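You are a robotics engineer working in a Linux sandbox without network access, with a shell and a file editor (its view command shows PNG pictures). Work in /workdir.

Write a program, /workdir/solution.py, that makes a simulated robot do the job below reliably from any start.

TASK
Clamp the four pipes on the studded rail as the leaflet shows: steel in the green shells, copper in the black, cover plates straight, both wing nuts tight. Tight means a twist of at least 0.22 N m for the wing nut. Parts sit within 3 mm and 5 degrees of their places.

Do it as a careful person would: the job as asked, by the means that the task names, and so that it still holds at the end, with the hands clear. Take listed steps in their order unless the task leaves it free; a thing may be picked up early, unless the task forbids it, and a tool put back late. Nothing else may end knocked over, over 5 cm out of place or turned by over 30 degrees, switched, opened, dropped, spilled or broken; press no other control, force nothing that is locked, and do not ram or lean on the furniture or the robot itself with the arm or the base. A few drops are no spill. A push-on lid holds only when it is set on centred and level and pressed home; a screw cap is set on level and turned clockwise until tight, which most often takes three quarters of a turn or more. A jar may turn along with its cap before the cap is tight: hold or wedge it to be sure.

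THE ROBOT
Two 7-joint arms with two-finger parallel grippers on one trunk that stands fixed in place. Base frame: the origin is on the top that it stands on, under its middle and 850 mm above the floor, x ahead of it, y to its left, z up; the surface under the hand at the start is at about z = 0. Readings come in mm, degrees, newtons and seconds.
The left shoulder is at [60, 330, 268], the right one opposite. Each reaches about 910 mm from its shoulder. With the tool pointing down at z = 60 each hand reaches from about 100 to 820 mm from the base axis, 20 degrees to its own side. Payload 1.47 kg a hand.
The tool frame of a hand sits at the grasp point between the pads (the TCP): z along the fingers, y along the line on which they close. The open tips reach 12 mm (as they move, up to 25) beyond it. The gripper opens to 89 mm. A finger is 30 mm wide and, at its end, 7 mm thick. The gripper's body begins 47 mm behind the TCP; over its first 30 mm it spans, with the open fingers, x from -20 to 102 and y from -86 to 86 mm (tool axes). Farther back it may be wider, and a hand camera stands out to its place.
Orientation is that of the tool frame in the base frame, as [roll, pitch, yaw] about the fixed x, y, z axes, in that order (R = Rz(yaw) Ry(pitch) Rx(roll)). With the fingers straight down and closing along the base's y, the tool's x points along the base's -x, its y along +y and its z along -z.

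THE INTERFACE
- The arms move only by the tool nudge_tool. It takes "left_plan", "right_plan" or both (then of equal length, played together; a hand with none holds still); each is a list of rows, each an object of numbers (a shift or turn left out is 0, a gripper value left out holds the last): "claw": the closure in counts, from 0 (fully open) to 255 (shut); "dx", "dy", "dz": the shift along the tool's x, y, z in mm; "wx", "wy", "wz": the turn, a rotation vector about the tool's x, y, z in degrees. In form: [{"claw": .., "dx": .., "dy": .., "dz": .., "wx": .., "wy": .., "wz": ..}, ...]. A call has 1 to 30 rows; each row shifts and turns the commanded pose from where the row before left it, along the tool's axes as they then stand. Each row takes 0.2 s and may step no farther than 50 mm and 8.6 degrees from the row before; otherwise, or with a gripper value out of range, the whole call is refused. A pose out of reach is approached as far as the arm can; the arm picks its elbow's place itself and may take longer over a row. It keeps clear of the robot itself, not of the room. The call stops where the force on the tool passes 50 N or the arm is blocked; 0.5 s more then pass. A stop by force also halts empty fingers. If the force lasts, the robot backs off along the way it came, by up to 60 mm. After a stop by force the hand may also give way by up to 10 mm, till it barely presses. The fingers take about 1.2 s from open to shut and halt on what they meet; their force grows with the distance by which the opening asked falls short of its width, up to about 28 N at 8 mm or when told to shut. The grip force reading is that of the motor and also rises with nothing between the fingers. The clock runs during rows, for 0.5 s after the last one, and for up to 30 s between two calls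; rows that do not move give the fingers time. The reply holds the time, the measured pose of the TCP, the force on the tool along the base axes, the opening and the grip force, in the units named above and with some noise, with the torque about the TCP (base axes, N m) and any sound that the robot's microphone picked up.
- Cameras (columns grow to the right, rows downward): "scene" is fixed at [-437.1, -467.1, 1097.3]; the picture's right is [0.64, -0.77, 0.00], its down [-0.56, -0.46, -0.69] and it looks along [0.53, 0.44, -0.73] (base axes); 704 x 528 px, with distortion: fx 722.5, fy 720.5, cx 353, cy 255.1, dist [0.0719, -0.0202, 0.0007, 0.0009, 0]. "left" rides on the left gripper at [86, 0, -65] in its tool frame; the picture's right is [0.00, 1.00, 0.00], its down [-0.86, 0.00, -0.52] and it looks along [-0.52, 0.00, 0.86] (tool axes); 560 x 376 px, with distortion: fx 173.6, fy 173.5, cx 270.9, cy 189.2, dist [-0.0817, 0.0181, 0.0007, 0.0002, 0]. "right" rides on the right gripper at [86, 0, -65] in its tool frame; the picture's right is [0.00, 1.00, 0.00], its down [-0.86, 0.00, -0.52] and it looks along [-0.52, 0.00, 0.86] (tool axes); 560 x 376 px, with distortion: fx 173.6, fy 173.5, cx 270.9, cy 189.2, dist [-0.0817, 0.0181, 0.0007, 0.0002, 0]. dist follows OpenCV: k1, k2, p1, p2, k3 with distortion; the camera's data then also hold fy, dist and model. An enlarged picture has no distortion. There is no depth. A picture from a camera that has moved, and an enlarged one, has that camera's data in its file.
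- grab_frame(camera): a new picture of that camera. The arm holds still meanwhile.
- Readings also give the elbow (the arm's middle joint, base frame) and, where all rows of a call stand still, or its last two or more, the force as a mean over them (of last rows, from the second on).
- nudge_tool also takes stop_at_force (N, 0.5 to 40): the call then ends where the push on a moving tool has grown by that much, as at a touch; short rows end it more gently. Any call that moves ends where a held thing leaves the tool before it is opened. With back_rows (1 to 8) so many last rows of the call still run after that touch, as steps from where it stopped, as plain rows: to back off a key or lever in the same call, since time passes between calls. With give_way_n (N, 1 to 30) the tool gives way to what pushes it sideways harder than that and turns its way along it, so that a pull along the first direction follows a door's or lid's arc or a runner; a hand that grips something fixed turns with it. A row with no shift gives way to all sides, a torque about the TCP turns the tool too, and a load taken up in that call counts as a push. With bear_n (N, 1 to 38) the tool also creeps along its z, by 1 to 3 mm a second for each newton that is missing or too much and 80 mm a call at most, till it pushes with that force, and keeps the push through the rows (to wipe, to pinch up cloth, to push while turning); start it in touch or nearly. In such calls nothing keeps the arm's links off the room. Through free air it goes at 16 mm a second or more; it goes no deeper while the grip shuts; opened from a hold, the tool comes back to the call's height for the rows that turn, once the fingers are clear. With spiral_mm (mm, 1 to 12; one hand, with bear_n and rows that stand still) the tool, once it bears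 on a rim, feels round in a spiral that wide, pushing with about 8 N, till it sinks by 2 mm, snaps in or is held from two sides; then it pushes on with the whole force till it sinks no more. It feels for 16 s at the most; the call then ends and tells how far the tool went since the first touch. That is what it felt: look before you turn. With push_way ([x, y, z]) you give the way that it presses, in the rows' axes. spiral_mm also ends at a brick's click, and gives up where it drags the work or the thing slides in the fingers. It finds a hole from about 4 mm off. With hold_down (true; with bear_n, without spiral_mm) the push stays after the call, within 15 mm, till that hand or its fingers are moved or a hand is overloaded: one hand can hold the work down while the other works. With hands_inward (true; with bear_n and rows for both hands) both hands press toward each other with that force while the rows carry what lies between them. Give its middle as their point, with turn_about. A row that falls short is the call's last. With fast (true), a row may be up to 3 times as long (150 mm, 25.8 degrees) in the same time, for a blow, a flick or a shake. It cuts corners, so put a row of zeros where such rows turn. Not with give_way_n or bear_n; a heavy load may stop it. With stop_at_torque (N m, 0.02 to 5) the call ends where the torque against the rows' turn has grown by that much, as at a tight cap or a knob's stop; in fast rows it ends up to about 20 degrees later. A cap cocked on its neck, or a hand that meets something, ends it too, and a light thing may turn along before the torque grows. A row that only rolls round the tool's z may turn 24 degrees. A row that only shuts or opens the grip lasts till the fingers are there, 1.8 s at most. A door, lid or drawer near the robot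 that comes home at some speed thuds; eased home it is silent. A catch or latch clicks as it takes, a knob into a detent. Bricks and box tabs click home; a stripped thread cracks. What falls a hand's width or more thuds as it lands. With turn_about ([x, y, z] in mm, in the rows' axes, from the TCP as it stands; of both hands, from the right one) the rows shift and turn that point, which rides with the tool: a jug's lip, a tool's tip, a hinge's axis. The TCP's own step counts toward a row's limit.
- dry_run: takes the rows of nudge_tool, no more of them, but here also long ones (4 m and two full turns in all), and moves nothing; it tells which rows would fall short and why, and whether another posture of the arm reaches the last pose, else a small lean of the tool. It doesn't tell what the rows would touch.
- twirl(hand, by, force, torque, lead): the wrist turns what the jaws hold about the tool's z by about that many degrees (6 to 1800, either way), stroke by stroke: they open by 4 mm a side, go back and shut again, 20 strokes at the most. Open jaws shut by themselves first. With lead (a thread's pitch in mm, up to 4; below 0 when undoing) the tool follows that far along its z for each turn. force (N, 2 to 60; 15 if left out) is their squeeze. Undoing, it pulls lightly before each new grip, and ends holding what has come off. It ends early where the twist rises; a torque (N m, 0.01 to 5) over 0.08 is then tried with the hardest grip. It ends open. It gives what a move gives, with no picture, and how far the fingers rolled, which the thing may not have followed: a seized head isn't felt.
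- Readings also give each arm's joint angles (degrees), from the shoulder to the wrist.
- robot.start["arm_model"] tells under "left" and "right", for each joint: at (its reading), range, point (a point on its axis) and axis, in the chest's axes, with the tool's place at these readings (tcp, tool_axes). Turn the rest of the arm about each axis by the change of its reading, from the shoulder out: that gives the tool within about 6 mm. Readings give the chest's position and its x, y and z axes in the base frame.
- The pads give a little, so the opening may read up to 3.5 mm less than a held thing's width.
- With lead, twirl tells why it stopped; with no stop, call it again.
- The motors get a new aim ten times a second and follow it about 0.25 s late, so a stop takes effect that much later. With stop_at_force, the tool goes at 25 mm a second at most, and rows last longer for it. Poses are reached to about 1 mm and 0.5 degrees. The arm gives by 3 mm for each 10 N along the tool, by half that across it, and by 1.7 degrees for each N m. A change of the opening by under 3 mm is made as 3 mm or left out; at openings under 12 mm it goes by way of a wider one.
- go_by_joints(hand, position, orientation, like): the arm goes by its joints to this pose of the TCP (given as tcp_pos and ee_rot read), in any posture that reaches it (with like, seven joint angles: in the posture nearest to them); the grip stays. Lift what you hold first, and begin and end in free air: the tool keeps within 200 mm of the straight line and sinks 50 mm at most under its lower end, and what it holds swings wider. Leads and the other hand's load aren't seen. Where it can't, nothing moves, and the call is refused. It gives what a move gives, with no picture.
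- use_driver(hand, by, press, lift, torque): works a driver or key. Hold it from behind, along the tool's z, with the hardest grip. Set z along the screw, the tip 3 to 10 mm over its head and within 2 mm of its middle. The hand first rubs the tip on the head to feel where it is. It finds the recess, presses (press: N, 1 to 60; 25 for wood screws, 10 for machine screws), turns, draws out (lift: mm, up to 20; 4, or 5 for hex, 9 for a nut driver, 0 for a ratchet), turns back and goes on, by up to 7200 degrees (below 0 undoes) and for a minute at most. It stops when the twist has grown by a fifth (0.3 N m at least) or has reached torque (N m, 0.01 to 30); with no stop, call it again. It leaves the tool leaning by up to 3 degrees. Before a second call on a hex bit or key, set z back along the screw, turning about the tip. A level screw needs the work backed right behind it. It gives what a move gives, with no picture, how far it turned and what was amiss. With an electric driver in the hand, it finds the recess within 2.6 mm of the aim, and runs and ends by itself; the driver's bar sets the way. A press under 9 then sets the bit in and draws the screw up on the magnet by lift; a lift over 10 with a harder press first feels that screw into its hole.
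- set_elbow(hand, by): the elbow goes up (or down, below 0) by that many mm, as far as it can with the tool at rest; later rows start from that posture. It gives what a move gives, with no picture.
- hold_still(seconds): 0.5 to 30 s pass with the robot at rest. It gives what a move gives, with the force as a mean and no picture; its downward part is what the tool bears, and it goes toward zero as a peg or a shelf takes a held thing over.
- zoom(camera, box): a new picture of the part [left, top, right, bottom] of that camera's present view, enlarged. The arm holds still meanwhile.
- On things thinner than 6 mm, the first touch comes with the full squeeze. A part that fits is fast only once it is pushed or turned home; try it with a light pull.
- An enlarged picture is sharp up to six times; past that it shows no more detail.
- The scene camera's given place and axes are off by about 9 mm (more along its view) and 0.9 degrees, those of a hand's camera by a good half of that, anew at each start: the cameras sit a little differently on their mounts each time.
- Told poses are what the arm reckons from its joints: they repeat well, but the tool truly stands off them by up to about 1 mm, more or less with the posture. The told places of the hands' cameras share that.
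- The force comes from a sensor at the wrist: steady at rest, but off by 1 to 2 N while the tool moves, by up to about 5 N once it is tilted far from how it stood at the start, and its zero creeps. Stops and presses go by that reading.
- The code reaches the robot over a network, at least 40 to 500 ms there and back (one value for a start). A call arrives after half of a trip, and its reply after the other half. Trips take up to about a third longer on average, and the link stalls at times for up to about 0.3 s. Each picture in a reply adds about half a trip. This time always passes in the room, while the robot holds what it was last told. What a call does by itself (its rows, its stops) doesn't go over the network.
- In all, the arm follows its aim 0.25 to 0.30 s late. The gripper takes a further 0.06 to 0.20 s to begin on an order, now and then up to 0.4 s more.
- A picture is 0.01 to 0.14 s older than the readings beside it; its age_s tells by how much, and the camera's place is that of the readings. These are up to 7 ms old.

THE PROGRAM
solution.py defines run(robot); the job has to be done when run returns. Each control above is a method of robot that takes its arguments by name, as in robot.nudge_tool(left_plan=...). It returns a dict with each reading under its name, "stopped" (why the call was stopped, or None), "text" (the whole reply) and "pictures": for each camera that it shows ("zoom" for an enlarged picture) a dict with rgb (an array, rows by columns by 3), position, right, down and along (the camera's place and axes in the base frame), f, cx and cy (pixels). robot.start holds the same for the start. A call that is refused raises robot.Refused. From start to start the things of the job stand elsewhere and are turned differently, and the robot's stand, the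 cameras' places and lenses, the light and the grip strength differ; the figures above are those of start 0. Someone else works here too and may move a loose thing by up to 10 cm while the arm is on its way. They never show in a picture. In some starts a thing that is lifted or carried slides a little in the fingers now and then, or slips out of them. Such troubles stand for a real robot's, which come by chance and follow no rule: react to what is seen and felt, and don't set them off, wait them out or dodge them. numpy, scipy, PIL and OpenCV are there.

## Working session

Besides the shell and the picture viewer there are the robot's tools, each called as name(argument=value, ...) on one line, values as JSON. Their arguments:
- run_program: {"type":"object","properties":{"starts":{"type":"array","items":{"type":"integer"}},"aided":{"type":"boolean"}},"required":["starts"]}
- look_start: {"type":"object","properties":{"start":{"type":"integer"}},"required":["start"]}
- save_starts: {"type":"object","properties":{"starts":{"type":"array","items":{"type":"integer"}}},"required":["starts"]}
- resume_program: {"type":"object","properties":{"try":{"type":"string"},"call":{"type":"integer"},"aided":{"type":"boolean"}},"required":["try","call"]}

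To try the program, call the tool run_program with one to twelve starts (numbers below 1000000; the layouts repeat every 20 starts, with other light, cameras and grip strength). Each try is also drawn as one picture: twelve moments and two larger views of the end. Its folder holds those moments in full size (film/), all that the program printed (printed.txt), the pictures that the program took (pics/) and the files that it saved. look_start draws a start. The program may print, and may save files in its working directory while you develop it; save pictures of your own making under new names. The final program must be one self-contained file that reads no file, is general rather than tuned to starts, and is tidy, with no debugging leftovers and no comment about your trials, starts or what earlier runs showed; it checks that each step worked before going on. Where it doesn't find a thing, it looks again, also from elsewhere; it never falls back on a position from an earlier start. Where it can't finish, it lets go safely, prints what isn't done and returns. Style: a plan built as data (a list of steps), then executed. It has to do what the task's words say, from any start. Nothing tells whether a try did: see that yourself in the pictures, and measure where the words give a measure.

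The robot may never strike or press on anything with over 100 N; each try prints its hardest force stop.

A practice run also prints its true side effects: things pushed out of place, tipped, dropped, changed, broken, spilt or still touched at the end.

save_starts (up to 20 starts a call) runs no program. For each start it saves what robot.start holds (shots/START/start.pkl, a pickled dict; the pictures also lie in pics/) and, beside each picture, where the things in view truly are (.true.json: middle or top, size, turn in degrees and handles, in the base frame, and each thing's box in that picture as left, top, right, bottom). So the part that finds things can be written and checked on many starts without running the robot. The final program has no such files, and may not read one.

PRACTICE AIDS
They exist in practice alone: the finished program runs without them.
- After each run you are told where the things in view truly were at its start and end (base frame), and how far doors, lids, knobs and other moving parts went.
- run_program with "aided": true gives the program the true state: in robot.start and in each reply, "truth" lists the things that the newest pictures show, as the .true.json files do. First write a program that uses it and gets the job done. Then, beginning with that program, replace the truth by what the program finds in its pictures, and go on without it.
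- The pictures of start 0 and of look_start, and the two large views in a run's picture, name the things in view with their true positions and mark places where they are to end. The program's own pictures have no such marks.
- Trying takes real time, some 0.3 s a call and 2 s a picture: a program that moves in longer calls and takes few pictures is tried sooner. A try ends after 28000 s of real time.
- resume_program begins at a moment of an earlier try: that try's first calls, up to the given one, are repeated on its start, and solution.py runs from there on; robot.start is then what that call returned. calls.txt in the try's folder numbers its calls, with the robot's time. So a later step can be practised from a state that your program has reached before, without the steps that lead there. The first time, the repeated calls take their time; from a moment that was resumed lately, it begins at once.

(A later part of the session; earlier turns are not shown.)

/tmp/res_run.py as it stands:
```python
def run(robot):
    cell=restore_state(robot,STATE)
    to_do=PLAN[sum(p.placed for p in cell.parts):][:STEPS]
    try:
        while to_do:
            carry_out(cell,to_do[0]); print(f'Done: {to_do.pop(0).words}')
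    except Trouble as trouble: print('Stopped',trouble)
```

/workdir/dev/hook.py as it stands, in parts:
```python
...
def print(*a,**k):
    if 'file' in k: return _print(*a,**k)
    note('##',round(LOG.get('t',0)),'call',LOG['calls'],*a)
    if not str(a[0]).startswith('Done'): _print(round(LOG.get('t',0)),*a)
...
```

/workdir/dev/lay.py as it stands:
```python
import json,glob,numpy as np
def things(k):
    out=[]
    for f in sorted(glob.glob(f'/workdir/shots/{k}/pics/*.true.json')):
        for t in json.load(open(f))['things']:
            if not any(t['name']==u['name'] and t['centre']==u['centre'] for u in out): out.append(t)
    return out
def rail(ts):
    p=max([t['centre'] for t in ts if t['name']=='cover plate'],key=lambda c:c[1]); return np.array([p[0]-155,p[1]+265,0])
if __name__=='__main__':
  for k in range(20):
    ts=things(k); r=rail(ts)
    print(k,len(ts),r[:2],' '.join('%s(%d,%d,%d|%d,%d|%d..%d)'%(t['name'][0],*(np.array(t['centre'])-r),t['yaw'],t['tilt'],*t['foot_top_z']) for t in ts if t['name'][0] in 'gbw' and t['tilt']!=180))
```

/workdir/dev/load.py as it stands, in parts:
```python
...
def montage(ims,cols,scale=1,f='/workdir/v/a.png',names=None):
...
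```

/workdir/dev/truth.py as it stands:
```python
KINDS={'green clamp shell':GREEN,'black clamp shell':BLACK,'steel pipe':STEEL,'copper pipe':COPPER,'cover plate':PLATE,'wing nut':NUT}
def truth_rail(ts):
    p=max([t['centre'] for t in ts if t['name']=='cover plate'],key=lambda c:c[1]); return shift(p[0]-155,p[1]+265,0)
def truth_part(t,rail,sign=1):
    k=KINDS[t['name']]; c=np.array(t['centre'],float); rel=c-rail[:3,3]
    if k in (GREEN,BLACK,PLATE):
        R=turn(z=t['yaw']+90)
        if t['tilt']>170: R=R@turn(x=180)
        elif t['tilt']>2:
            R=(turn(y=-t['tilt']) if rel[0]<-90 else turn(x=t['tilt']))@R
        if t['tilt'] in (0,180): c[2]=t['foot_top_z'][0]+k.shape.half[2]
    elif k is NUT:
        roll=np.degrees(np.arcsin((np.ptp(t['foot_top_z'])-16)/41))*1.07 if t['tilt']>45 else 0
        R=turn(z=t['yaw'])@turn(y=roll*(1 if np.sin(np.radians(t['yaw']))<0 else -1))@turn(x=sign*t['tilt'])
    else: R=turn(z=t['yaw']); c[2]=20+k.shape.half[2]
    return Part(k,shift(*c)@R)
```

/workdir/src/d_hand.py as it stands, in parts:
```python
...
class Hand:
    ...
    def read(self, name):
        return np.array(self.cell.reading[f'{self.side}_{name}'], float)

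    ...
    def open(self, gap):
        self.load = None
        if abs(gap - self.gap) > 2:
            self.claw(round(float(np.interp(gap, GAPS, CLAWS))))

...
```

```bash
cd /workdir && cat src/e3_find.py dev/hook.py; cat runs/042_start206/printed.txt
```

```text
# ---------------------------------------------------------------- finding parts

@dataclass(eq=False)
class Fit:
    quality: float
    evidence: float
    pose: np.ndarray


def laid(kind, pose, height):
    """A pose raised or lowered until the part's lowest point is at a height."""
    return shift(z=height - apply(pose, kind.shape.corners)[:, 2].min()) @ pose


def seated(cell, kind, pose, eye, flat=False):
    """A pose slid along the line of sight until the part touches what is under it; if flat, what is under its middle."""
    way = (pose[:3, 3] - eye) / (eye[2] - pose[2, 3])
    steps = np.arange(-30, 40, 0.2)[:, None, None] * way
    points = apply(pose, kind.shape.points[::3]) + steps
    touching = (points[..., 2] <= cell.ground(pose[:3, 3] + steps if flat else points) + 0.1).any(1)
    return shift(*steps[np.argmax(touching), 0]) @ pose


def lying_poses(cell, kind, point, margin):
    """The poses in which a part may lie at a point: flat on something, or leaning over the board's edge."""
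    bases = [(np.eye(4), float(cell.ground(point)))]
    local = apply(inverse(cell.board @ BOARD[0]), point)[:2]
    for axis, beyond in enumerate(np.abs(local) - BOARD[1][:2]):
        if -margin < beyond < kind.shape.half[0]:
            edge = np.cross(UP, cell.board[:3, axis] * np.sign(local[axis]))
            bases += [(twist([0, 0, 0, *edge * tilt]), 0.0) for tilt in (14, 28)]
    for rest, (tilt, height) in itertools.product(kind.rests, bases):
        for yaw in np.arange(0, 180 if abs(rest[2, 2]) > 0.99 else 360, kind.yaw_step):
            yield laid(kind, shift(*point) @ tilt @ turn(z=yaw) @ rest, height)


def fit_part(views, kind, pose, solids, spread, reaches, axes=np.eye(4)):
    """The fit near a pose; the spread is along and round the given axes."""
    pose = refine(views, kind.shape, kind.colour, pose, spread, reaches, solids, axes)
    return Fit(*judge(views, kind.shape, kind.colour, pose, solids), pose)


def fit_pipe(view, kind, pose, solids, along, aside):
    """The fit of a pipe that may lie so far along and aside from a pose, by the coloured caps on its ends."""
    tint, eye = view.tone @ np.float32(kind.cap_tint), view.camera[:3, 3]
    ring = np.array([(x, *point) for x in (-109, 109) for point in arc(0, 0, kind.shape.half[1], count=73)])
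    points, normals = apply(pose, ring), unit(ring * (0, 1, 1)) @ pose[:3, :3].T
    facing = (unit(eye - points) * normals).sum(1) > 0.25
    seen = facing & view.shows(view.where(points), 6) & ~hidden_by([*solids, *view.fingers()], eye, points)
    if seen.sum() < 10:
        return Fit(0.0, 0.0, pose)
    for fineness in (1, 0.25):
        steps = [np.linspace(-reach, reach, count) * fineness for reach, count in ((along, 25), (aside, 13), (aside / 2, 7))]
        moves = np.array(list(itertools.product(*steps)))
        trials = np.array([pose @ twist([x, y, 0, 0, 0, yaw]) for x, y, yaw in moves])
        inner, cap, outer = (sample(tint, view.where(apply(trials, ring[seen] * (1 + x / 109, 1, 1)))) for x in (-2.5, 0, 2.5))
        merits = (cap - 0.6 * inner - 0.4 * outer).sum(1)
        pose = trials[np.argmax(merits * (1 - moves ** 2 @ (0, 0.003, 0.015)))]
    return Fit(merits.max() / max(seen.sum(), 0.5 * facing.sum()), merits.max(), pose)


def polish(cell, views, kind, pose, solids):
    """The best fit of a lying part near a pose; it lies flat unless a tilt fits clearly better."""
    eye, depth = views[0].camera[:3, 3], 0.01 if len(views) < 2 else 2
    if kind.cap_tint:
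        unrolled = pose @ turn(x=-np.degrees(np.arctan2(pose[2, 1], pose[2, 2])))
        return fit_pipe(views[-1], kind, seated(cell, kind, unrolled, eye), solids, 10, 8)
    free = fit_part(views, kind, seated(cell, kind, pose, eye), solids, [4, 4, depth, 7, 7, 7], [4, 3, 2, 1.5])
    free = fit_part(views, kind, seated(cell, kind, free.pose, eye), solids, [3, 3, depth, 5, 5, 5], [2, 1.2, 0.8])
    ups = [(rest @ twin)[2, :3] for rest in kind.rests for twin in kind.twins]
    up = min(ups, key=lambda up: angle(up, free.pose[2, :3]))
    if (tilt := angle(up, free.pose[2, :3])) > 16:
        return free
    level = seated(cell, kind, free.pose @ aligning(up, free.pose[2, :3]), eye, flat=True)
    flat = fit_part(views, kind, level, solids, [3, 3, 0.01, 0.01, 0.01, 4], [2.5, 1.5, 1, 0.8])
    return flat if flat.quality > free.quality - 0.07 * (tilt < 7) else free


def level_wings(cell, pose):
    """A nut's pose with its wings as level as the ground lets them be: it rolls at the least touch."""
    ups = [(rest @ twin)[2, :3] for rest in NUT.rests for twin in NUT.twins if rest[2, 0] == 0]
    level = pose @ aligning(min(ups, key=lambda up: angle(up, pose[2, :3])), pose[2, :3])
    height = cell.ground(pose[:3, 3] + [(*edge, 0) for edge in arc(0, 0, 4)]).max()
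    for roll in sorted(range(-36, 37, 3), key=abs):
        trial = laid(NUT, level @ turn(z=roll), height)
        points = apply(trial, NUT.shape.points)
        if (points[:, 2] > cell.ground(points) - 0.5).all():
            return trial
    return pose


def on_top(cell, views, kind, pose, solids, without):
    """For a part that would be partly inside others at a pose, the fit that has it lying on them; else None."""
    others = [part for part in cell.parts if part is not without and part.pose[2, 3] < SEAT]
    ways = np.arange(40)[:, None] * unit(views[0].camera[:3, 3] - pose[:3, 3])
    points = apply(pose, kind.shape.filling) + ways[:, None]
    clear = distance_to_boxes(points, [solid for part in others for solid in part.solids()]).min(1) > -1.5
    if clear[0] or any(np.linalg.norm(pose[:3, 3] + ways - part.pose[:3, 3], axis=1).min() < 12 for part in others):
        return None
    pose = shift(*ways[np.argmax(clear)]) @ pose
    if kind.cap_tint:
        return fit_pipe(views[-1], kind, pose, solids, 10, 8)
    pose = fit_part(views, kind, pose, solids, [4, 4, 4, 7, 7, 7], [4, 3, 2, 1.5]).pose
    return fit_part(views, kind, pose, solids, [3, 3, 3, 5, 5, 5], [2, 1.2, 0.8])


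def identify(cell, views, kind, point, radius, guess=None, without=None):
    """The best fit of a part within a radius of a point, in any way that it may lie."""
    solids = in_the_way(views, cell.screens(without) + moved(cell.board, [LEAFLET_RIM]), point, radius + kind.shape.half[0])
    expected = [] if guess is None else [polish(cell, views, kind, guess, solids)]
    if expected and kind.cap_tint:
        return expected[0]
    scanners = [Scanner(view, kind.colour, view.scale(point), kind.grain) for view in views]
    trials = [scanners[0].place(kind.shape, pose, radius) for pose in lying_poses(cell, kind, point, radius)]
    trials.sort(key=lambda trial: -trial[0])
    for scanner in scanners[1:]:
        eye = views[0].camera[:3, 3]
        trials = [(merit + scanner.place(kind.shape, seated(cell, kind, pose, eye), 4)[0], pose) for merit, pose in trials[:40]]
        trials.sort(key=lambda trial: -trial[0])
    fits = expected + [polish(cell, views, kind, pose, solids) for _, pose in trials[:kind.trials]]
    raised = [top for fit in fits if (top := on_top(cell, views, kind, fit.pose, solids, without)) and top.quality > 1.5 * kind.least]
    fit = max(fits + raised, key=lambda fit: fit.evidence)
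    return Fit(fit.quality, fit.evidence, level_wings(cell, fit.pose)) if kind is NUT and fit not in raised else fit


def signs_of(view, kind, size):
    """For each pixel, how much it looks like a piece of a part of this kind and size."""
    span = size * view.scale(view.point(view.size / 2, 20))
    edges = np.sort([blur(layer, 0.35 * span) for layer in view.edges()], 0)
    if kind is NUT:
        return blur(cv2.dilate(view.likeness(kind.colour), np.ones((9, 9))), 0.2 * span) * edges[:4].mean(0) / 0.25
    return view.likeness(kind.colour) * np.minimum(edges[-1 if kind.cap_tint else -3] / 0.04, 1)


def likely_points(cell, view, kind):
    """Points at which a view may show a part that is not yet known, the likeliest first."""
    step, size = 3, min(kind.shape.half[0], 40)
    xs, ys = np.meshgrid(np.arange(-300, 320, step), np.arange(-620, 560, step), indexing='ij')
    grid = apply(cell.board, np.c_[xs.ravel(), ys.ravel(), np.full(xs.size, 20)])
    pixels = view.where(grid).reshape(*xs.shape, 2)
    signs = sample(signs_of(view, kind, size), pixels) * view.shows(pixels)
    while True:
        lit = np.flatnonzero(signs > 0.02)
        hiding = [(pose, half + 5) for pose, half in cell.screens() + view.robot]
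        signs.flat[lit[hidden_by(hiding, view.camera[:3, 3], grid[lit])]] = 0
        heap = blur(signs, 0.45 * size / step)
        if heap.max() < 0.12:
            return
        point = grid[np.argmax(heap)]
        signs[np.linalg.norm(grid - point, axis=1).reshape(xs.shape) < size] = 0
        yield point


def examine(cell, hand, kind, point, radius, guess=None):
    """Looks closely round a point, and adds the part that shows there, if there is a new one."""
    size = kind.shape.half[0]
    fit = identify(cell, [snap(hand, point, size + radius)], kind, point, radius, guess)
    if guess is None and not kind.cap_tint and 0.5 < fit.quality / kind.least < 1.8:      # perhaps only a piece of the part was met
        fit = identify(cell, [snap(hand, fit.pose[:3, 3], 2 * size + 6)], kind, fit.pose[:3, 3], size + 6, fit.pose)
    if fit.quality > kind.least and distance_to_boxes(fit.pose[None, :3, 3], cell.screens())[0] > min(kind.shape.half.min() - 2, 6):
        cell.parts.append(Part(kind, fit.pose))
        return True
    return False


def discover(cell, view, kind):
    """Adds the parts that a view shows, at their places on the board or elsewhere."""
    for home in apply(cell.board, np.reshape(kind.homes, (-1, 3))):
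        if view.shows(view.where(home), 30) and distance_to_boxes(home[None], cell.screens())[0] > 3:
            examine(cell, view.hand, kind, home, 8, shift(*home - cell.board[:3, 3]) @ cell.board)
    failures = 0
    for point in likely_points(cell, view, kind):
        if failures > 2 or cell.count(kind) >= kind.count:
            break
        failures += not examine(cell, view.hand, kind, point, 0.5 * kind.shape.half[0] + 6)


def survey(cell, kinds, near=None):
    """Looks over the bench, from one side and then from another, until all parts of these kinds are known."""
    spots = list(apply(cell.board, SPOTS))
    if near is not None:
        spots = [near, near] + sorted(spots, key=lambda spot: np.linalg.norm(spot - near))
    for spot in spots * 2:
        missing, key = [kind for kind in kinds if cell.count(kind) < kind.count], tuple(np.round(spot / 20))
        if not missing:
            break
        if hand := go_to_see(cell, spot, 310, (14, 4, 26), unlike=cell.eyes.get(key)):
            view = snap(hand, spot, 190)
            cell.eyes[key] = view.camera[:3, 3]
            for kind in missing:
                discover(cell, view, kind)

# ======== development hooks
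import pickle, time, inspect
np.set_printoptions(precision=2,suppress=True,linewidth=170)
LOG={'n':0,'label':'','truth':None,'calls':0}
_view_init=View.__init__
def _saving_init(self,picture,hand):
    _view_init(self,picture,hand)
    fr=inspect.stack(0)[2]; L=fr.frame.f_locals; cell=hand.cell
    if fr.function.startswith('<') or fr.function=='look_at': fr=inspect.stack(0)[3]; L=fr.frame.f_locals
    kind=L.get('kind') or getattr(L.get('part'),'kind',None)
    LOG['n']+=1; self.name='v%03d_%s%s'%(LOG['n'],fr.function.replace('_',''),'-'+hand.side[0]+('-'+kind.name.split()[0] if kind and fr.function!='survey' else ''))
    extra={k:L[k] for k in('point','radius','spot') if k in L}
    if 'part' in L and L['part'] in cell.parts: extra['part']=cell.parts.index(L['part'])
    pickle.dump(dict(png=cv2.imencode('.png',self.rgb)[1].tobytes(),f=self.focal,cx=self.centre[0],cy=self.centre[1],tool=self.tool,gap=self.gap,side=hand.side,camera=hand.camera,truth=LOG['truth'],extra=extra,rail=cell.rail,board=cell.board,robot=cell.robot_solids(),call=LOG['calls'],joints=[h.joints for h in cell.hands],parts=[(p.kind.name,p.pose,p.placed) for p in cell.parts],load=(hand.load.kind.name,hand.load_pose) if hand.load else None),open(self.name+'.pkl','wb'))
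View.__init__=_saving_init
_call=Cell.call
def _logging_call(self,control,**a):
    LOG['calls']+=1
    try: r=_call(self,control,**a)
    except Refusal as e: note('REFUSED',e,a,[h.joints for h in self.hands]); raise
    if r.get('truth') is not None: LOG['truth']=r['truth']
    return r
Cell.call=_logging_call
def note(*a): print(*a,file=open('log.txt','a'))
def things_of(t): return t['things'] if isinstance(t,dict) else t
_print=print
def print(*a,**k):
    if 'file' in k: return _print(*a,**k)
    note('##',round(LOG.get('t',0)),'call',LOG['calls'],*a)
    if not str(a[0]).startswith('Done'): _print(round(LOG.get('t',0)),*a)
def truth_near(kind,p):
    ts=[t for t in things_of(LOG['truth'] or []) if t['name'].split()[0]==kind.name.split()[0]]
    if not ts: return 'no truth'
    t=min(ts,key=lambda t:np.linalg.norm(np.array(t['centre'])-p)); return 'err %s (yaw %s tilt %s)'%((p-np.array(t['centre'])).round(1),t['yaw'],t['tilt'])
def yaw_of(P): return round(float(np.degrees(np.arctan2(P[1,0],P[0,0]))),1)
def wrap(name,after=None,before=None):
    f=globals()[name]
    def g(*a,**k):
        if before: before(*a,**k)
        r=f(*a,**k)
        if after: after(r,*a,**k)
        return r
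    globals()[name]=g
def state(cell):
    ix=lambda p: cell.parts.index(p) if p else None
    return dict(board=cell.board,rail=cell.rail,parts=[(p.kind.name,p.pose,p.placed) for p in cell.parts],hands=[(h.camera,h.aim,ix(h.load),h.load_pose,h.load_origin,h.load_seen) for h in cell.hands],bias=[h.bias for h in cell.hands],reading={k:v for k,v in cell.reading.items() if k not in('pictures','truth')},start={k:(v if k!='pictures' else {c:{**p,'rgb':p['rgb'].shape} for c,p in v.items()}) for k,v in cell.robot.start.items() if k!='truth'},calls=LOG['calls'])
def save_state(cell,name): pickle.dump(state(cell),open('s%03d_%s.pkl'%(LOG['calls'],name),'wb'))
def f1(x): return np.round(x,1)
wrap('identify',lambda f,cell,views,kind,point,*a,**k: note('  identify',[v.name for v in views],(point-cell.board[:3,3]).round(),'->',f1(f.pose[:3,3]-cell.board[:3,3]),'yaw',yaw_of(f.pose),'up',f.pose[2,:3],'q %.2f'%f.quality,truth_near(kind,f.pose[:3,3])))
wrap('fit_on_rail',lambda f,cell,view,part,pose: note('  on rail',view.name,f1(untwist(inverse(pose)@f.pose)),'q %.2f'%f.quality,truth_near(part.kind,f.pose[:3,3])))
wrap('fit_rail',lambda f,cell,views,*a: note('  rail',[v.name for v in views],f1(f.pose[:3,3]),yaw_of(f.pose),'q %.2f'%f.quality))
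wrap('take',None,lambda cell,part,c: note(' take',LOG['calls'],part.kind.name,f1(part.pose[:3,3]-cell.board[:3,3]),c.hand.side,'FINAL' if c.final else 'stage','w %.1f o %.0f'%(c.grip.width,c.opening),'at',f1(c.grip.pose[:3,3]+c.grip.pose[:3,2]*finger_reach(c.grip.width)),'lean %.0f -> %.0f'%(angle((part.pose@c.grip.pose)[:3,2],-UP),angle((c.goal@c.grip.pose)[:3,2],-UP)),'goal',f1(c.goal[:3,3]-cell.board[:3,3]),'tip %.0f'%angle(c.goal[:3,2],UP)))
wrap('grasp',lambda r,hand,part,grip: note('  gap',hand.gap,'force',hand.read('force'),f1(untwist(hand.load_pose@grip.pose))))
wrap('seen_in_hand',lambda r,hand,*a: note('  in hand',LOG['n'],f1(untwist(r@inverse(hand.load_pose))[3:]),f1(r[:3,3]-hand.load_pose[:3,3]),'gap',hand.gap,truth_near(hand.load.kind,(hand.pose@hand.load_pose)[:3,3])))
wrap('release',None,lambda hand: note('  release at',f1(untwist(inverse(hand.cell.rail)@hand.load.pose)[:3]),hand.read('force')))
wrap('choose_part',None,lambda cell,step: save_state(cell,'choose'))
_move=Hand.move
def _noting_move(self,control,**a):
    p,t=self.pose,self.cell.reading['time_s']
    try: return _move(self,control,**a)
    finally:
        r=self.cell.reading; LOG['t']=r['time_s']
        _print(LOG['calls'],round(r['time_s']),self.side[0],control[:5],*[k[:6] for k in a if k in('bear_n','spiral_mm','stop_at_force','stop_at_torque')],self.joints.round(),f1(self.pose[:3,3]),self.gap,self.read('force'),self.read('wrist_torque')[2],(r['stopped'] or '')[:150],file=open('moves.txt','a'))
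        if r['stopped'] or 'bear_n' in a or 'stop_at_torque' in a or a.get(self.side+'_plan',[{}])[0]=={'wz':2.5}: note('    move',LOG['calls'],{k:v for k,v in a.items() if k in('bear_n','spiral_mm','stop_at_force','stop_at_torque')},f1(self.pose[:3,3]-p[:3,3]),'turn %.0f gap %.0f'%(untwist(inverse(p)@self.pose)[5],self.gap),'F',self.read('force'),'T',self.read('wrist_torque'),'%.1fs'%(r['time_s']-t),(r['stopped'] or '')[:70])
Hand.move=_noting_move
wrap('rake_out',lambda r,cell,part,d: note('  raked to',f1(part.pose[:3,3]-cell.board[:3,3])),lambda cell,part,d: note(' rake',LOG['calls'],part.kind.name,f1(part.pose[:3,3]-cell.board[:3,3]),d.hand.side,'by',d.way.round(),'tool z',d.start[:3,2],'y',d.start[:3,1],'end',f1((d.start@d.poker.end)[:3,3]-cell.board[:3,3]),(d.start@d.poker.end)[:3,2],'PIPE' if d.poker.pipe else ''))
wrap('calibrate',lambda r,hand: note('  camera',hand.side,f1(untwist(inverse(CAMERA)@hand.camera))))
def restore_state(robot,S,fresh=True):
    """A cell in a saved state; the readings are the robot's if fresh."""
    now=robot.start; st=dict(S['start']); st['pictures']={c:{**p,'rgb':np.zeros(p['rgb'],np.uint8)} for c,p in st['pictures'].items()}
    robot.start=st; cell=Cell(robot); cell.reading=now if fresh and 'left_tcp_pos' in now else S['reading']
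    kinds={k.name:k for k in(GREEN,BLACK,STEEL,COPPER,PLATE,NUT)}
    cell.board,cell.rail=S['board'],S['rail']; cell.parts=[Part(kinds[n],P,pl) for n,P,pl in S['parts']]
    for h,(h.camera,h.aim,i,h.load_pose,h.load_origin,h.load_seen) in zip(cell.hands,S['hands']): h.load=None if i is None else cell.parts[i]
    for h,b in zip(cell.hands,S.get('bias',[])): h.bias=b
    LOG['calls']=S['calls']; return cell
Done: board, rail and parts found
Done: green shell, grooves up, on the left stud
green shell, grooves up, on the right stud: the green shell slipped out of the fingers
Done: green shell, grooves up, on the right stud
far steel pipe: the steel pipe slipped out of the fingers
far steel pipe: the steel pipe is not where it was
far steel pipe: the left arm did not get there: stopped in row 9 (left hand): the force on the tool changed by as much as was asked; the commanded pose now lies on the row's line, as far along as the tool got
far steel pipe: the steel pipe is not where it was
Stopped: every attempt failed. Not done: far steel pipe; near steel pipe; green shell, grooves down, on the left stud; green shell, grooves down, on the right stud; black shell, grooves up, on the left stud; black shell, grooves up, on the right stud; parts drawn out of tight places; far copper pipe; near copper pipe; black shell, grooves down, on the left stud; black shell, grooves down, on the right stud; cover plate on the left stud; cover plate on the right stud; wing nut tight on the left stud; wing nut tight on the right stud.
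```

```bash
cd /workdir && ls runs/042_start206/ runs/042_start206/film; ls runs/042_start206/pics | wc -l; sed -n 110,200p runs/042_start206/calls.txt | cut -c1-150; cat dev/res.sh dev/off.py dev/dryall.sh
```

```text
runs/042_start206/:
calls.txt
film
film.png
pics
printed.txt
solution.py

runs/042_start206/film:
00_0s.png
01_23s.png
02_62s.png
03_84s.png
04_111s.png
05_141s.png
06_202s.png
07_256s.png
08_322s.png
09_401s.png
10_556s.png
11_627s.png
312
110 187.5 s nudge_tool
111 190.4 s nudge_tool
112 192.1 s nudge_tool
113 193.2 s nudge_tool
114 194.9 s nudge_tool
115 195.1 s zoom
116 197.2 s nudge_tool
117 199.8 s go_by_joints
118 201.6 s go_by_joints
119 203.8 s go_by_joints
120 204.0 s zoom
121 206.6 s nudge_tool
122 208.9 s nudge_tool
123 210.4 s nudge_tool
124 211.8 s nudge_tool
125 213.7 s go_by_joints
126 215.9 s hold_still
127 219.0 s go_by_joints
128 219.2 s zoom
129 219.5 s zoom
130 220.3 s zoom
131 221.6 s zoom
132 223.0 s zoom
133 229.6 s go_by_joints
134 229.8 s zoom
135 230.1 s zoom
136 231.0 s zoom
137 231.7 s zoom
138 232.7 s zoom
139 235.0 s go_by_joints
140 235.3 s zoom
141 235.6 s zoom
142 236.4 s zoom
143 237.5 s zoom
144 238.6 s zoom
145 241.1 s go_by_joints
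146 241.3 s zoom
147 241.6 s zoom
148 242.5 s zoom
149 243.5 s zoom
150 244.3 s zoom
151 248.9 s go_by_joints
152 251.9 s go_by_joints
153 252.1 s zoom
154 252.8 s zoom
155 254.3 s zoom
156 255.5 s zoom
157 258.1 s go_by_joints
158 258.4 s zoom
159 258.9 s zoom
160 260.2 s zoom
161 261.4 s zoom
162 264.7 s go_by_joints
163 264.9 s zoom
164 265.6 s zoom
165 266.9 s zoom
166 268.4 s zoom
167 271.5 s go_by_joints
168 271.7 s zoom
169 272.4 s zoom
170 273.6 s zoom
171 274.8 s zoom
172 277.6 s go_by_joints
173 277.8 s zoom
174 278.5 s zoom
175 279.3 s zoom
176 280.6 s zoom
177 283.4 s go_by_joints
178 283.6 s zoom
179 284.2 s zoom
180 285.7 s zoom
181 286.9 s zoom
182 291.1 s go_by_joints
183 294.0 s go_by_joints
184 294.2 s zoom
185 294.6 s zoom
186 295.3 s zoom
187 296.6 s zoom
188 298.2 s zoom
189 304.8 s go_by_joints
190 305.0 s zoom
191 305.4 s zoom
192 306.2 s zoom
193 307.0 s zoom
194 308.0 s zoom
195 311.6 s go_by_joints
196 311.8 s zoom
197 312.2 s zoom
198 313.0 s zoom
199 317.5 s nudge_tool
200 320.2 s go_by_joints
#!/bin/bash
# res.sh statefile : builds a solution that goes on from a saved state
cd /workdir
python3 dev/embed.py $1 > /tmp/state_embed.py
cat > /tmp/res_run.py <<'E'
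def run(robot):
    cell=restore_state(robot,STATE)
    n=sum(p.placed for p in cell.parts); to_do=PLAN[n+1+(n>8):][:STEPS]
    try:
        while to_do:
            to_do[0].carry_out(cell); print(f'Done: {to_do.pop(0).words}')
    except Trouble as trouble: print('Stopped',trouble)
E
echo "STEPS=${2:-20}" >> /tmp/state_embed.py
bash dev/mk.sh dev/hook.py /tmp/state_embed.py /tmp/res_run.py
exec(open('/workdir/dev/load.py').read()); exec(open('/workdir/dev/fake.py').read()); LOG={}
_h=open('/workdir/dev/hook.py').read(); exec(_h[_h.index('def restore_state'):])
#!/bin/bash
# dry run on the given layouts, two at a time
cd /workdir
one(){ DRY=/tmp/dry$1 timeout 1500 python3 dev/dry.py $1 hook.py blind.py > /tmp/dry_$1.txt 2>&1; }
export -f one
printf '%s\n' "$@" | xargs -P2 -I{} bash -c 'one {}'
for k in "$@"; do echo "== $k: $(grep -c ' take ' /tmp/dry$k/log.txt) takes"; awk '{$1="";print}' /tmp/dry_$k.txt | uniq -c | cut -c1-170; done
```

View /workdir/runs/042_start206/film.png

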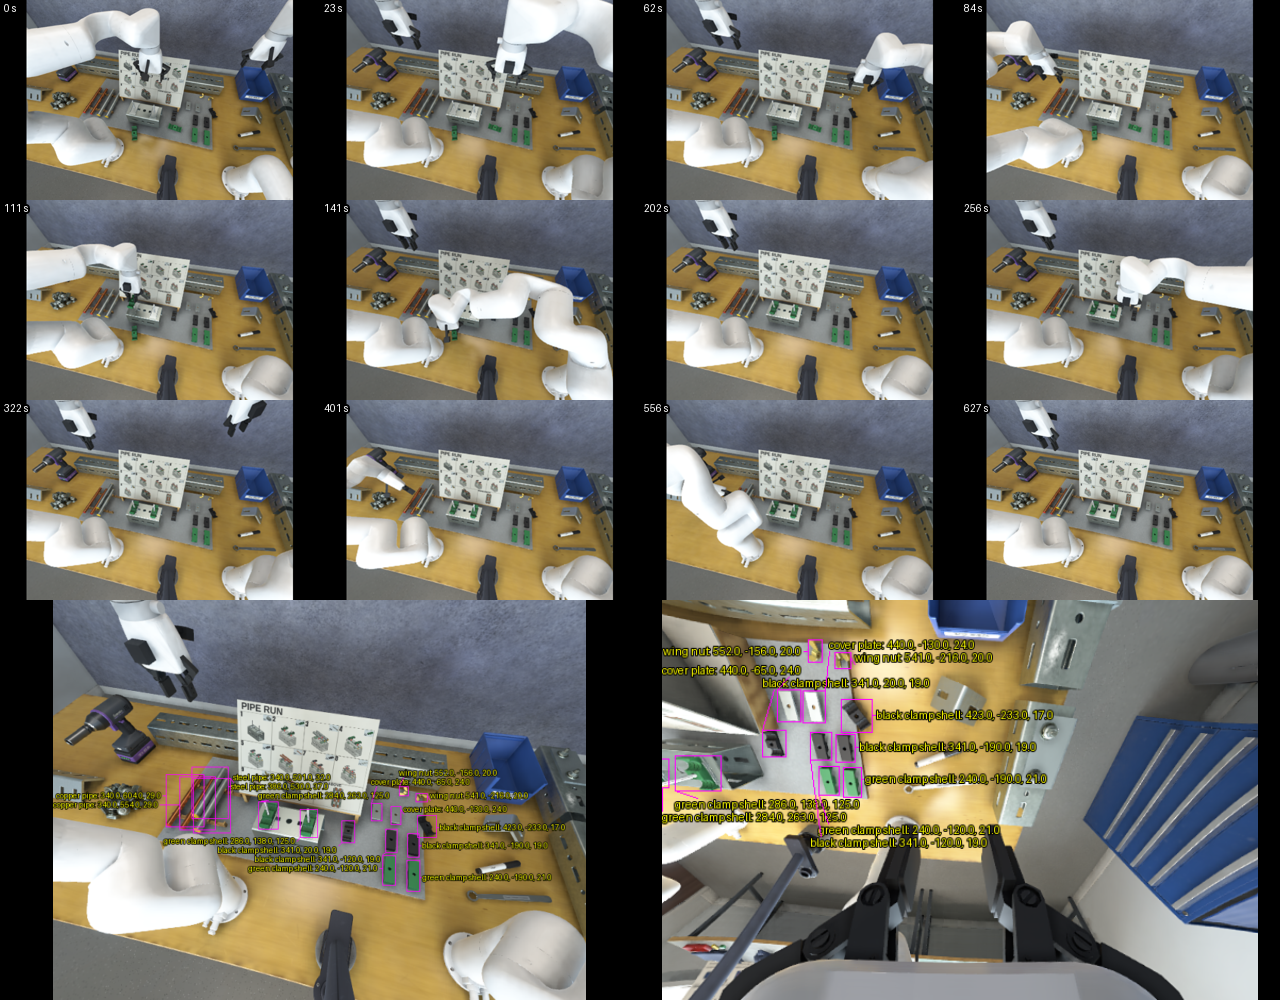

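```bash
cd /workdir && sed -n 200,520p runs/042_start206/calls.txt | awk '{printf "%s:%s ", $1, substr($4,1,4)}'; echo; ls runs/042_start206/pics | grep png | tr '\n' ' '; cat dev/load.py
```

```text
200:go_b 201:go_b 202:go_b 203:go_b 204:zoom 205:go_b 206:go_b 207:go_b 208:go_b 209:zoom 210:zoom 211:zoom 212:zoom 213:zoom 214:go_b 215:zoom 216:zoom 217:zoom 218:zoom 219:nudg 220:go_b 221:zoom 222:nudg 223:nudg 224:nudg 225:nudg 226:nudg 227:go_b 228:go_b 229:zoom 230:nudg 231:nudg 232:nudg 233:nudg 234:nudg 235:zoom 236:nudg 237:go_b 238:zoom 239:nudg 240:nudg 241:nudg 242:nudg 243:nudg 244:zoom 245:nudg 246:go_b 247:zoom 248:nudg 249:nudg 250:nudg 251:nudg 252:nudg 253:zoom 254:nudg 255:go_b 256:zoom 257:nudg 258:nudg 259:nudg 260:nudg 261:nudg 262:zoom 263:nudg 264:go_b 265:zoom 266:nudg 267:nudg 268:nudg 269:nudg 270:nudg 271:zoom 272:nudg 273:go_b 274:go_b 275:zoom 276:nudg 277:nudg 278:nudg 279:nudg 280:nudg 281:zoom 282:nudg 283:go_b 284:zoom 285:nudg 286:nudg 287:nudg 288:nudg 289:nudg 290:zoom 291:nudg 292:go_b 293:zoom 294:nudg 295:nudg 296:nudg 297:nudg 298:nudg 299:zoom 300:nudg 301:go_b 302:zoom 303:nudg 304:nudg 305:nudg 306:nudg 307:nudg 308:zoom 309:nudg 310:go_b 311:zoom 312:nudg 313:nudg 314:nudg 315:nudg 316:nudg 317:zoom 318:nudg 319:go_b 320:zoom 321:nudg 322:nudg 323:nudg 324:nudg 325:nudg 326:zoom 327:nudg 328:go_b 329:zoom 330:nudg 331:nudg 332:nudg 333:nudg 334:nudg 335:zoom 336:nudg 337:go_b 338:zoom 339:nudg 340:nudg 341:nudg 342:nudg 343:nudg 344:zoom 345:nudg 346:go_b 347:zoom 348:nudg 349:nudg 350:nudg 351:nudg 352:nudg 353:zoom 354:nudg 355:go_b 356:zoom 357:nudg 358:nudg 359:nudg 360:nudg 361:nudg 362:zoom 363:nudg 364:go_b 365:go_b 366:zoom 367:nudg 368:nudg 369:nudg 370:nudg 371:nudg 372:zoom 373:go_b 374:go_b 375:go_b 376:zoom 377:zoom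 378:zoom 379:nudg 380:go_b 381:zoom 382:nudg 383:nudg 384:nudg 385:nudg 386:nudg 387:zoom 388:go_b 
000_left.png 000_right.png 000_scene.png 004_zoom.png 007_zoom.png 010_zoom.png 012_zoom.png 017_zoom.png 019_zoom.png 022_zoom.png 024_zoom.png 027_zoom.png 032_zoom.png 035_zoom.png 037_zoom.png 040_zoom.png 044_zoom.png 045_zoom.png 046_zoom.png 047_zoom.png 048_zoom.png 049_zoom.png 050_zoom.png 052_zoom.png 053_zoom.png 054_zoom.png 055_zoom.png 056_zoom.png 058_zoom.png 060_zoom.png 061_zoom.png 062_zoom.png 064_zoom.png 068_zoom.png 069_zoom.png 070_zoom.png 071_zoom.png 072_zoom.png 077_zoom.png 082_zoom.png 087_zoom.png 099_zoom.png 105_zoom.png 110_zoom.png 116_zoom.png 117_zoom.png 122_zoom.png 127_zoom.png 132_zoom.png 142_zoom.png 148_zoom.png 157_zoom.png 158_zoom.png 159_zoom.png 160_zoom.png 161_zoom.png 164_zoom.png 165_zoom.png 166_zoom.png 167_zoom.png 168_zoom.png 170_zoom.png 171_zoom.png 172_zoom.png 173_zoom.png 174_zoom.png 176_zoom.png 177_zoom.png 178_zoom.png 180_zoom.png 181_zoom.png 184_zoom.png 185_zoom.png 186_zoom.png 187_zoom.png 190_zoom.png 191_zoom.png 192_zoom.png 193_zoom.png 195_zoom.png 196_zoom.png 197_zoom.png 198_zoom.png 201_zoom.png 202_zoom.png 203_zoom.png 204_zoom.png 206_zoom.png 207_zoom.png 208_zoom.png 209_zoom.png 211_zoom.png 212_zoom.png 213_zoom.png 214_zoom.png 218_zoom.png 219_zoom.png 220_zoom.png 221_zoom.png 222_zoom.png 225_zoom.png 226_zoom.png 227_zoom.png 228_zoom.png 229_zoom.png 231_zoom.png 232_zoom.png 233_zoom.png 240_zoom.png 245_zoom.png 246_zoom.png 247_zoom.png 248_zoom.png 249_zoom.png 252_zoom.png 253_zoom.png 254_zoom.png 255_zoom.png 258_zoom.png 267_zoom.png 273_zoom.png 277_zoom.png 283_zoom.png 286_zoom.png 293_zoom.png 296_zoom.png 302_zoom.png 305_zoom.png 312_zoom.png 316_zoom.png 322_zoom.png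 326_zoom.png 332_zoom.png 335_zoom.png 342_zoom.png 345_zoom.png 351_zoom.png 354_zoom.png 361_zoom.png 364_zoom.png 370_zoom.png 374_zoom.png 380_zoom.png 383_zoom.png 389_zoom.png 393_zoom.png 399_zoom.png 402_zoom.png 408_zoom.png 413_zoom.png 419_zoom.png 423_zoom.png 424_zoom.png 425_zoom.png 428_zoom.png 435_zoom.png import sys,glob,pickle,time,json,os
os.environ['OMP_NUM_THREADS']=os.environ['OPENBLAS_NUM_THREADS']='1'
sys.path.insert(0,'/workdir/dev')
for f in sorted(glob.glob('/workdir/src/*.py')): exec(compile(open(f).read(),f,'exec'))
np.set_printoptions(precision=2,suppress=True,linewidth=170); cv2.setNumThreads(1)
exec(open('/workdir/dev/truth.py').read())
import lay
BYNAME={k.name:k for k in KINDS.values()}
class FakeCell(Cell):
    def __init__(s,d):
        s.rail,s.board,s.hands,s.d=d['rail'],d.get('board',d['rail']),[],d
        s.parts=[Part(BYNAME[n],P,pl) for n,P,pl in d['parts']]
    def robot_solids(s): return s.d.get('robot',[])
class FakeHand: pass
def loadview(f):
    d=pickle.load(open(f,'rb')); h=FakeHand(); h.side,h.camera,h.pose,h.gap,h.cell=d['side'],d['camera'],d['tool'],d['gap'],FakeCell(d)
    h.load,h.load_pose=(Part(BYNAME[d['load'][0]],np.eye(4)),d['load'][1]) if d.get('load') else (None,None)
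    v=View(dict(rgb=cv2.imdecode(np.frombuffer(d['png'],np.uint8),1),f=d['f'],cx=d['cx'],cy=d['cy']),h); v.d=d; v.cell=h.cell; v.x=d['extra']; v.name=f.split('/')[-1][:-4]; v.file=f
    return v
def views(run,pat): return [loadview(f) for f in sorted(glob.glob(run+'/v*'+pat+'*.pkl'))]
def truths(run):
    k=int(run.rstrip('/').split('start')[-1])%20; ts=lay.things(k); rail=truth_rail(ts); return rail,[truth_part(t,rail) for t in ts]
def montage(ims,cols,scale=1,f='/workdir/v/a.png',names=None):
    ims=[cv2.resize(np.ascontiguousarray(i),None,fx=scale,fy=scale,interpolation=cv2.INTER_AREA) for i in ims]
    h=max(i.shape[0] for i in ims); w=max(i.shape[1] for i in ims); rows=(len(ims)+cols-1)//cols
    m=np.zeros((h*rows,w*cols,3),np.uint8)
    for k,i in enumerate(ims):
        if i.ndim==2: i=np.dstack([i]*3)
        i=np.ascontiguousarray(i.astype(np.uint8))
        if names: cv2.putText(i,names[k],(3,11),0,.4,(255,0,0),1)
        m[k//cols*h:k//cols*h+i.shape[0],k%cols*w:k%cols*w+i.shape[1]]=i
    cv2.imwrite(f,m[...,::-1])
def overlay(v,items,k=1,colour=(255,0,255),im=None):
    im=cv2.resize(v.rgb,None,fx=k,fy=k,interpolation=cv2.INTER_CUBIC) if im is None else im
    for it in items:
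        o=it if isinstance(it,Outline) else Outline(v,it[0],inverse(v.camera)@it[1],v.fingers())
        for p,r in zip(o.pixels,o.rim):
            p=(p+.5)*k-.5
            if 0<=p[0]<im.shape[1]-1 and 0<=p[1]<im.shape[0]-1: cv2.circle(im,(int(round(p[0])),int(round(p[1]))),1,colour if r else (0,255,255),-1)
    return im
```

```bash
cd /workdir && python3 - <<'E'
exec(open('dev/load.py').read())
n=['148','240','245','246','252','258','267','273','277','283','423','435']
ims=[cv2.imread(f'runs/042_start206/pics/{k}_zoom.png')[...,::-1] for k in n]
print([i.shape for i in ims])
montage(ims,4,0.75,names=n)
E
```

```text
[(375, 560, 3), (375, 560, 3), (375, 560, 3), (375, 560, 3), (375, 560, 3), (375, 560, 3), (375, 560, 3), (375, 560, 3), (375, 560, 3), (375, 560, 3), (375, 560, 3), (375, 560, 3)]
```

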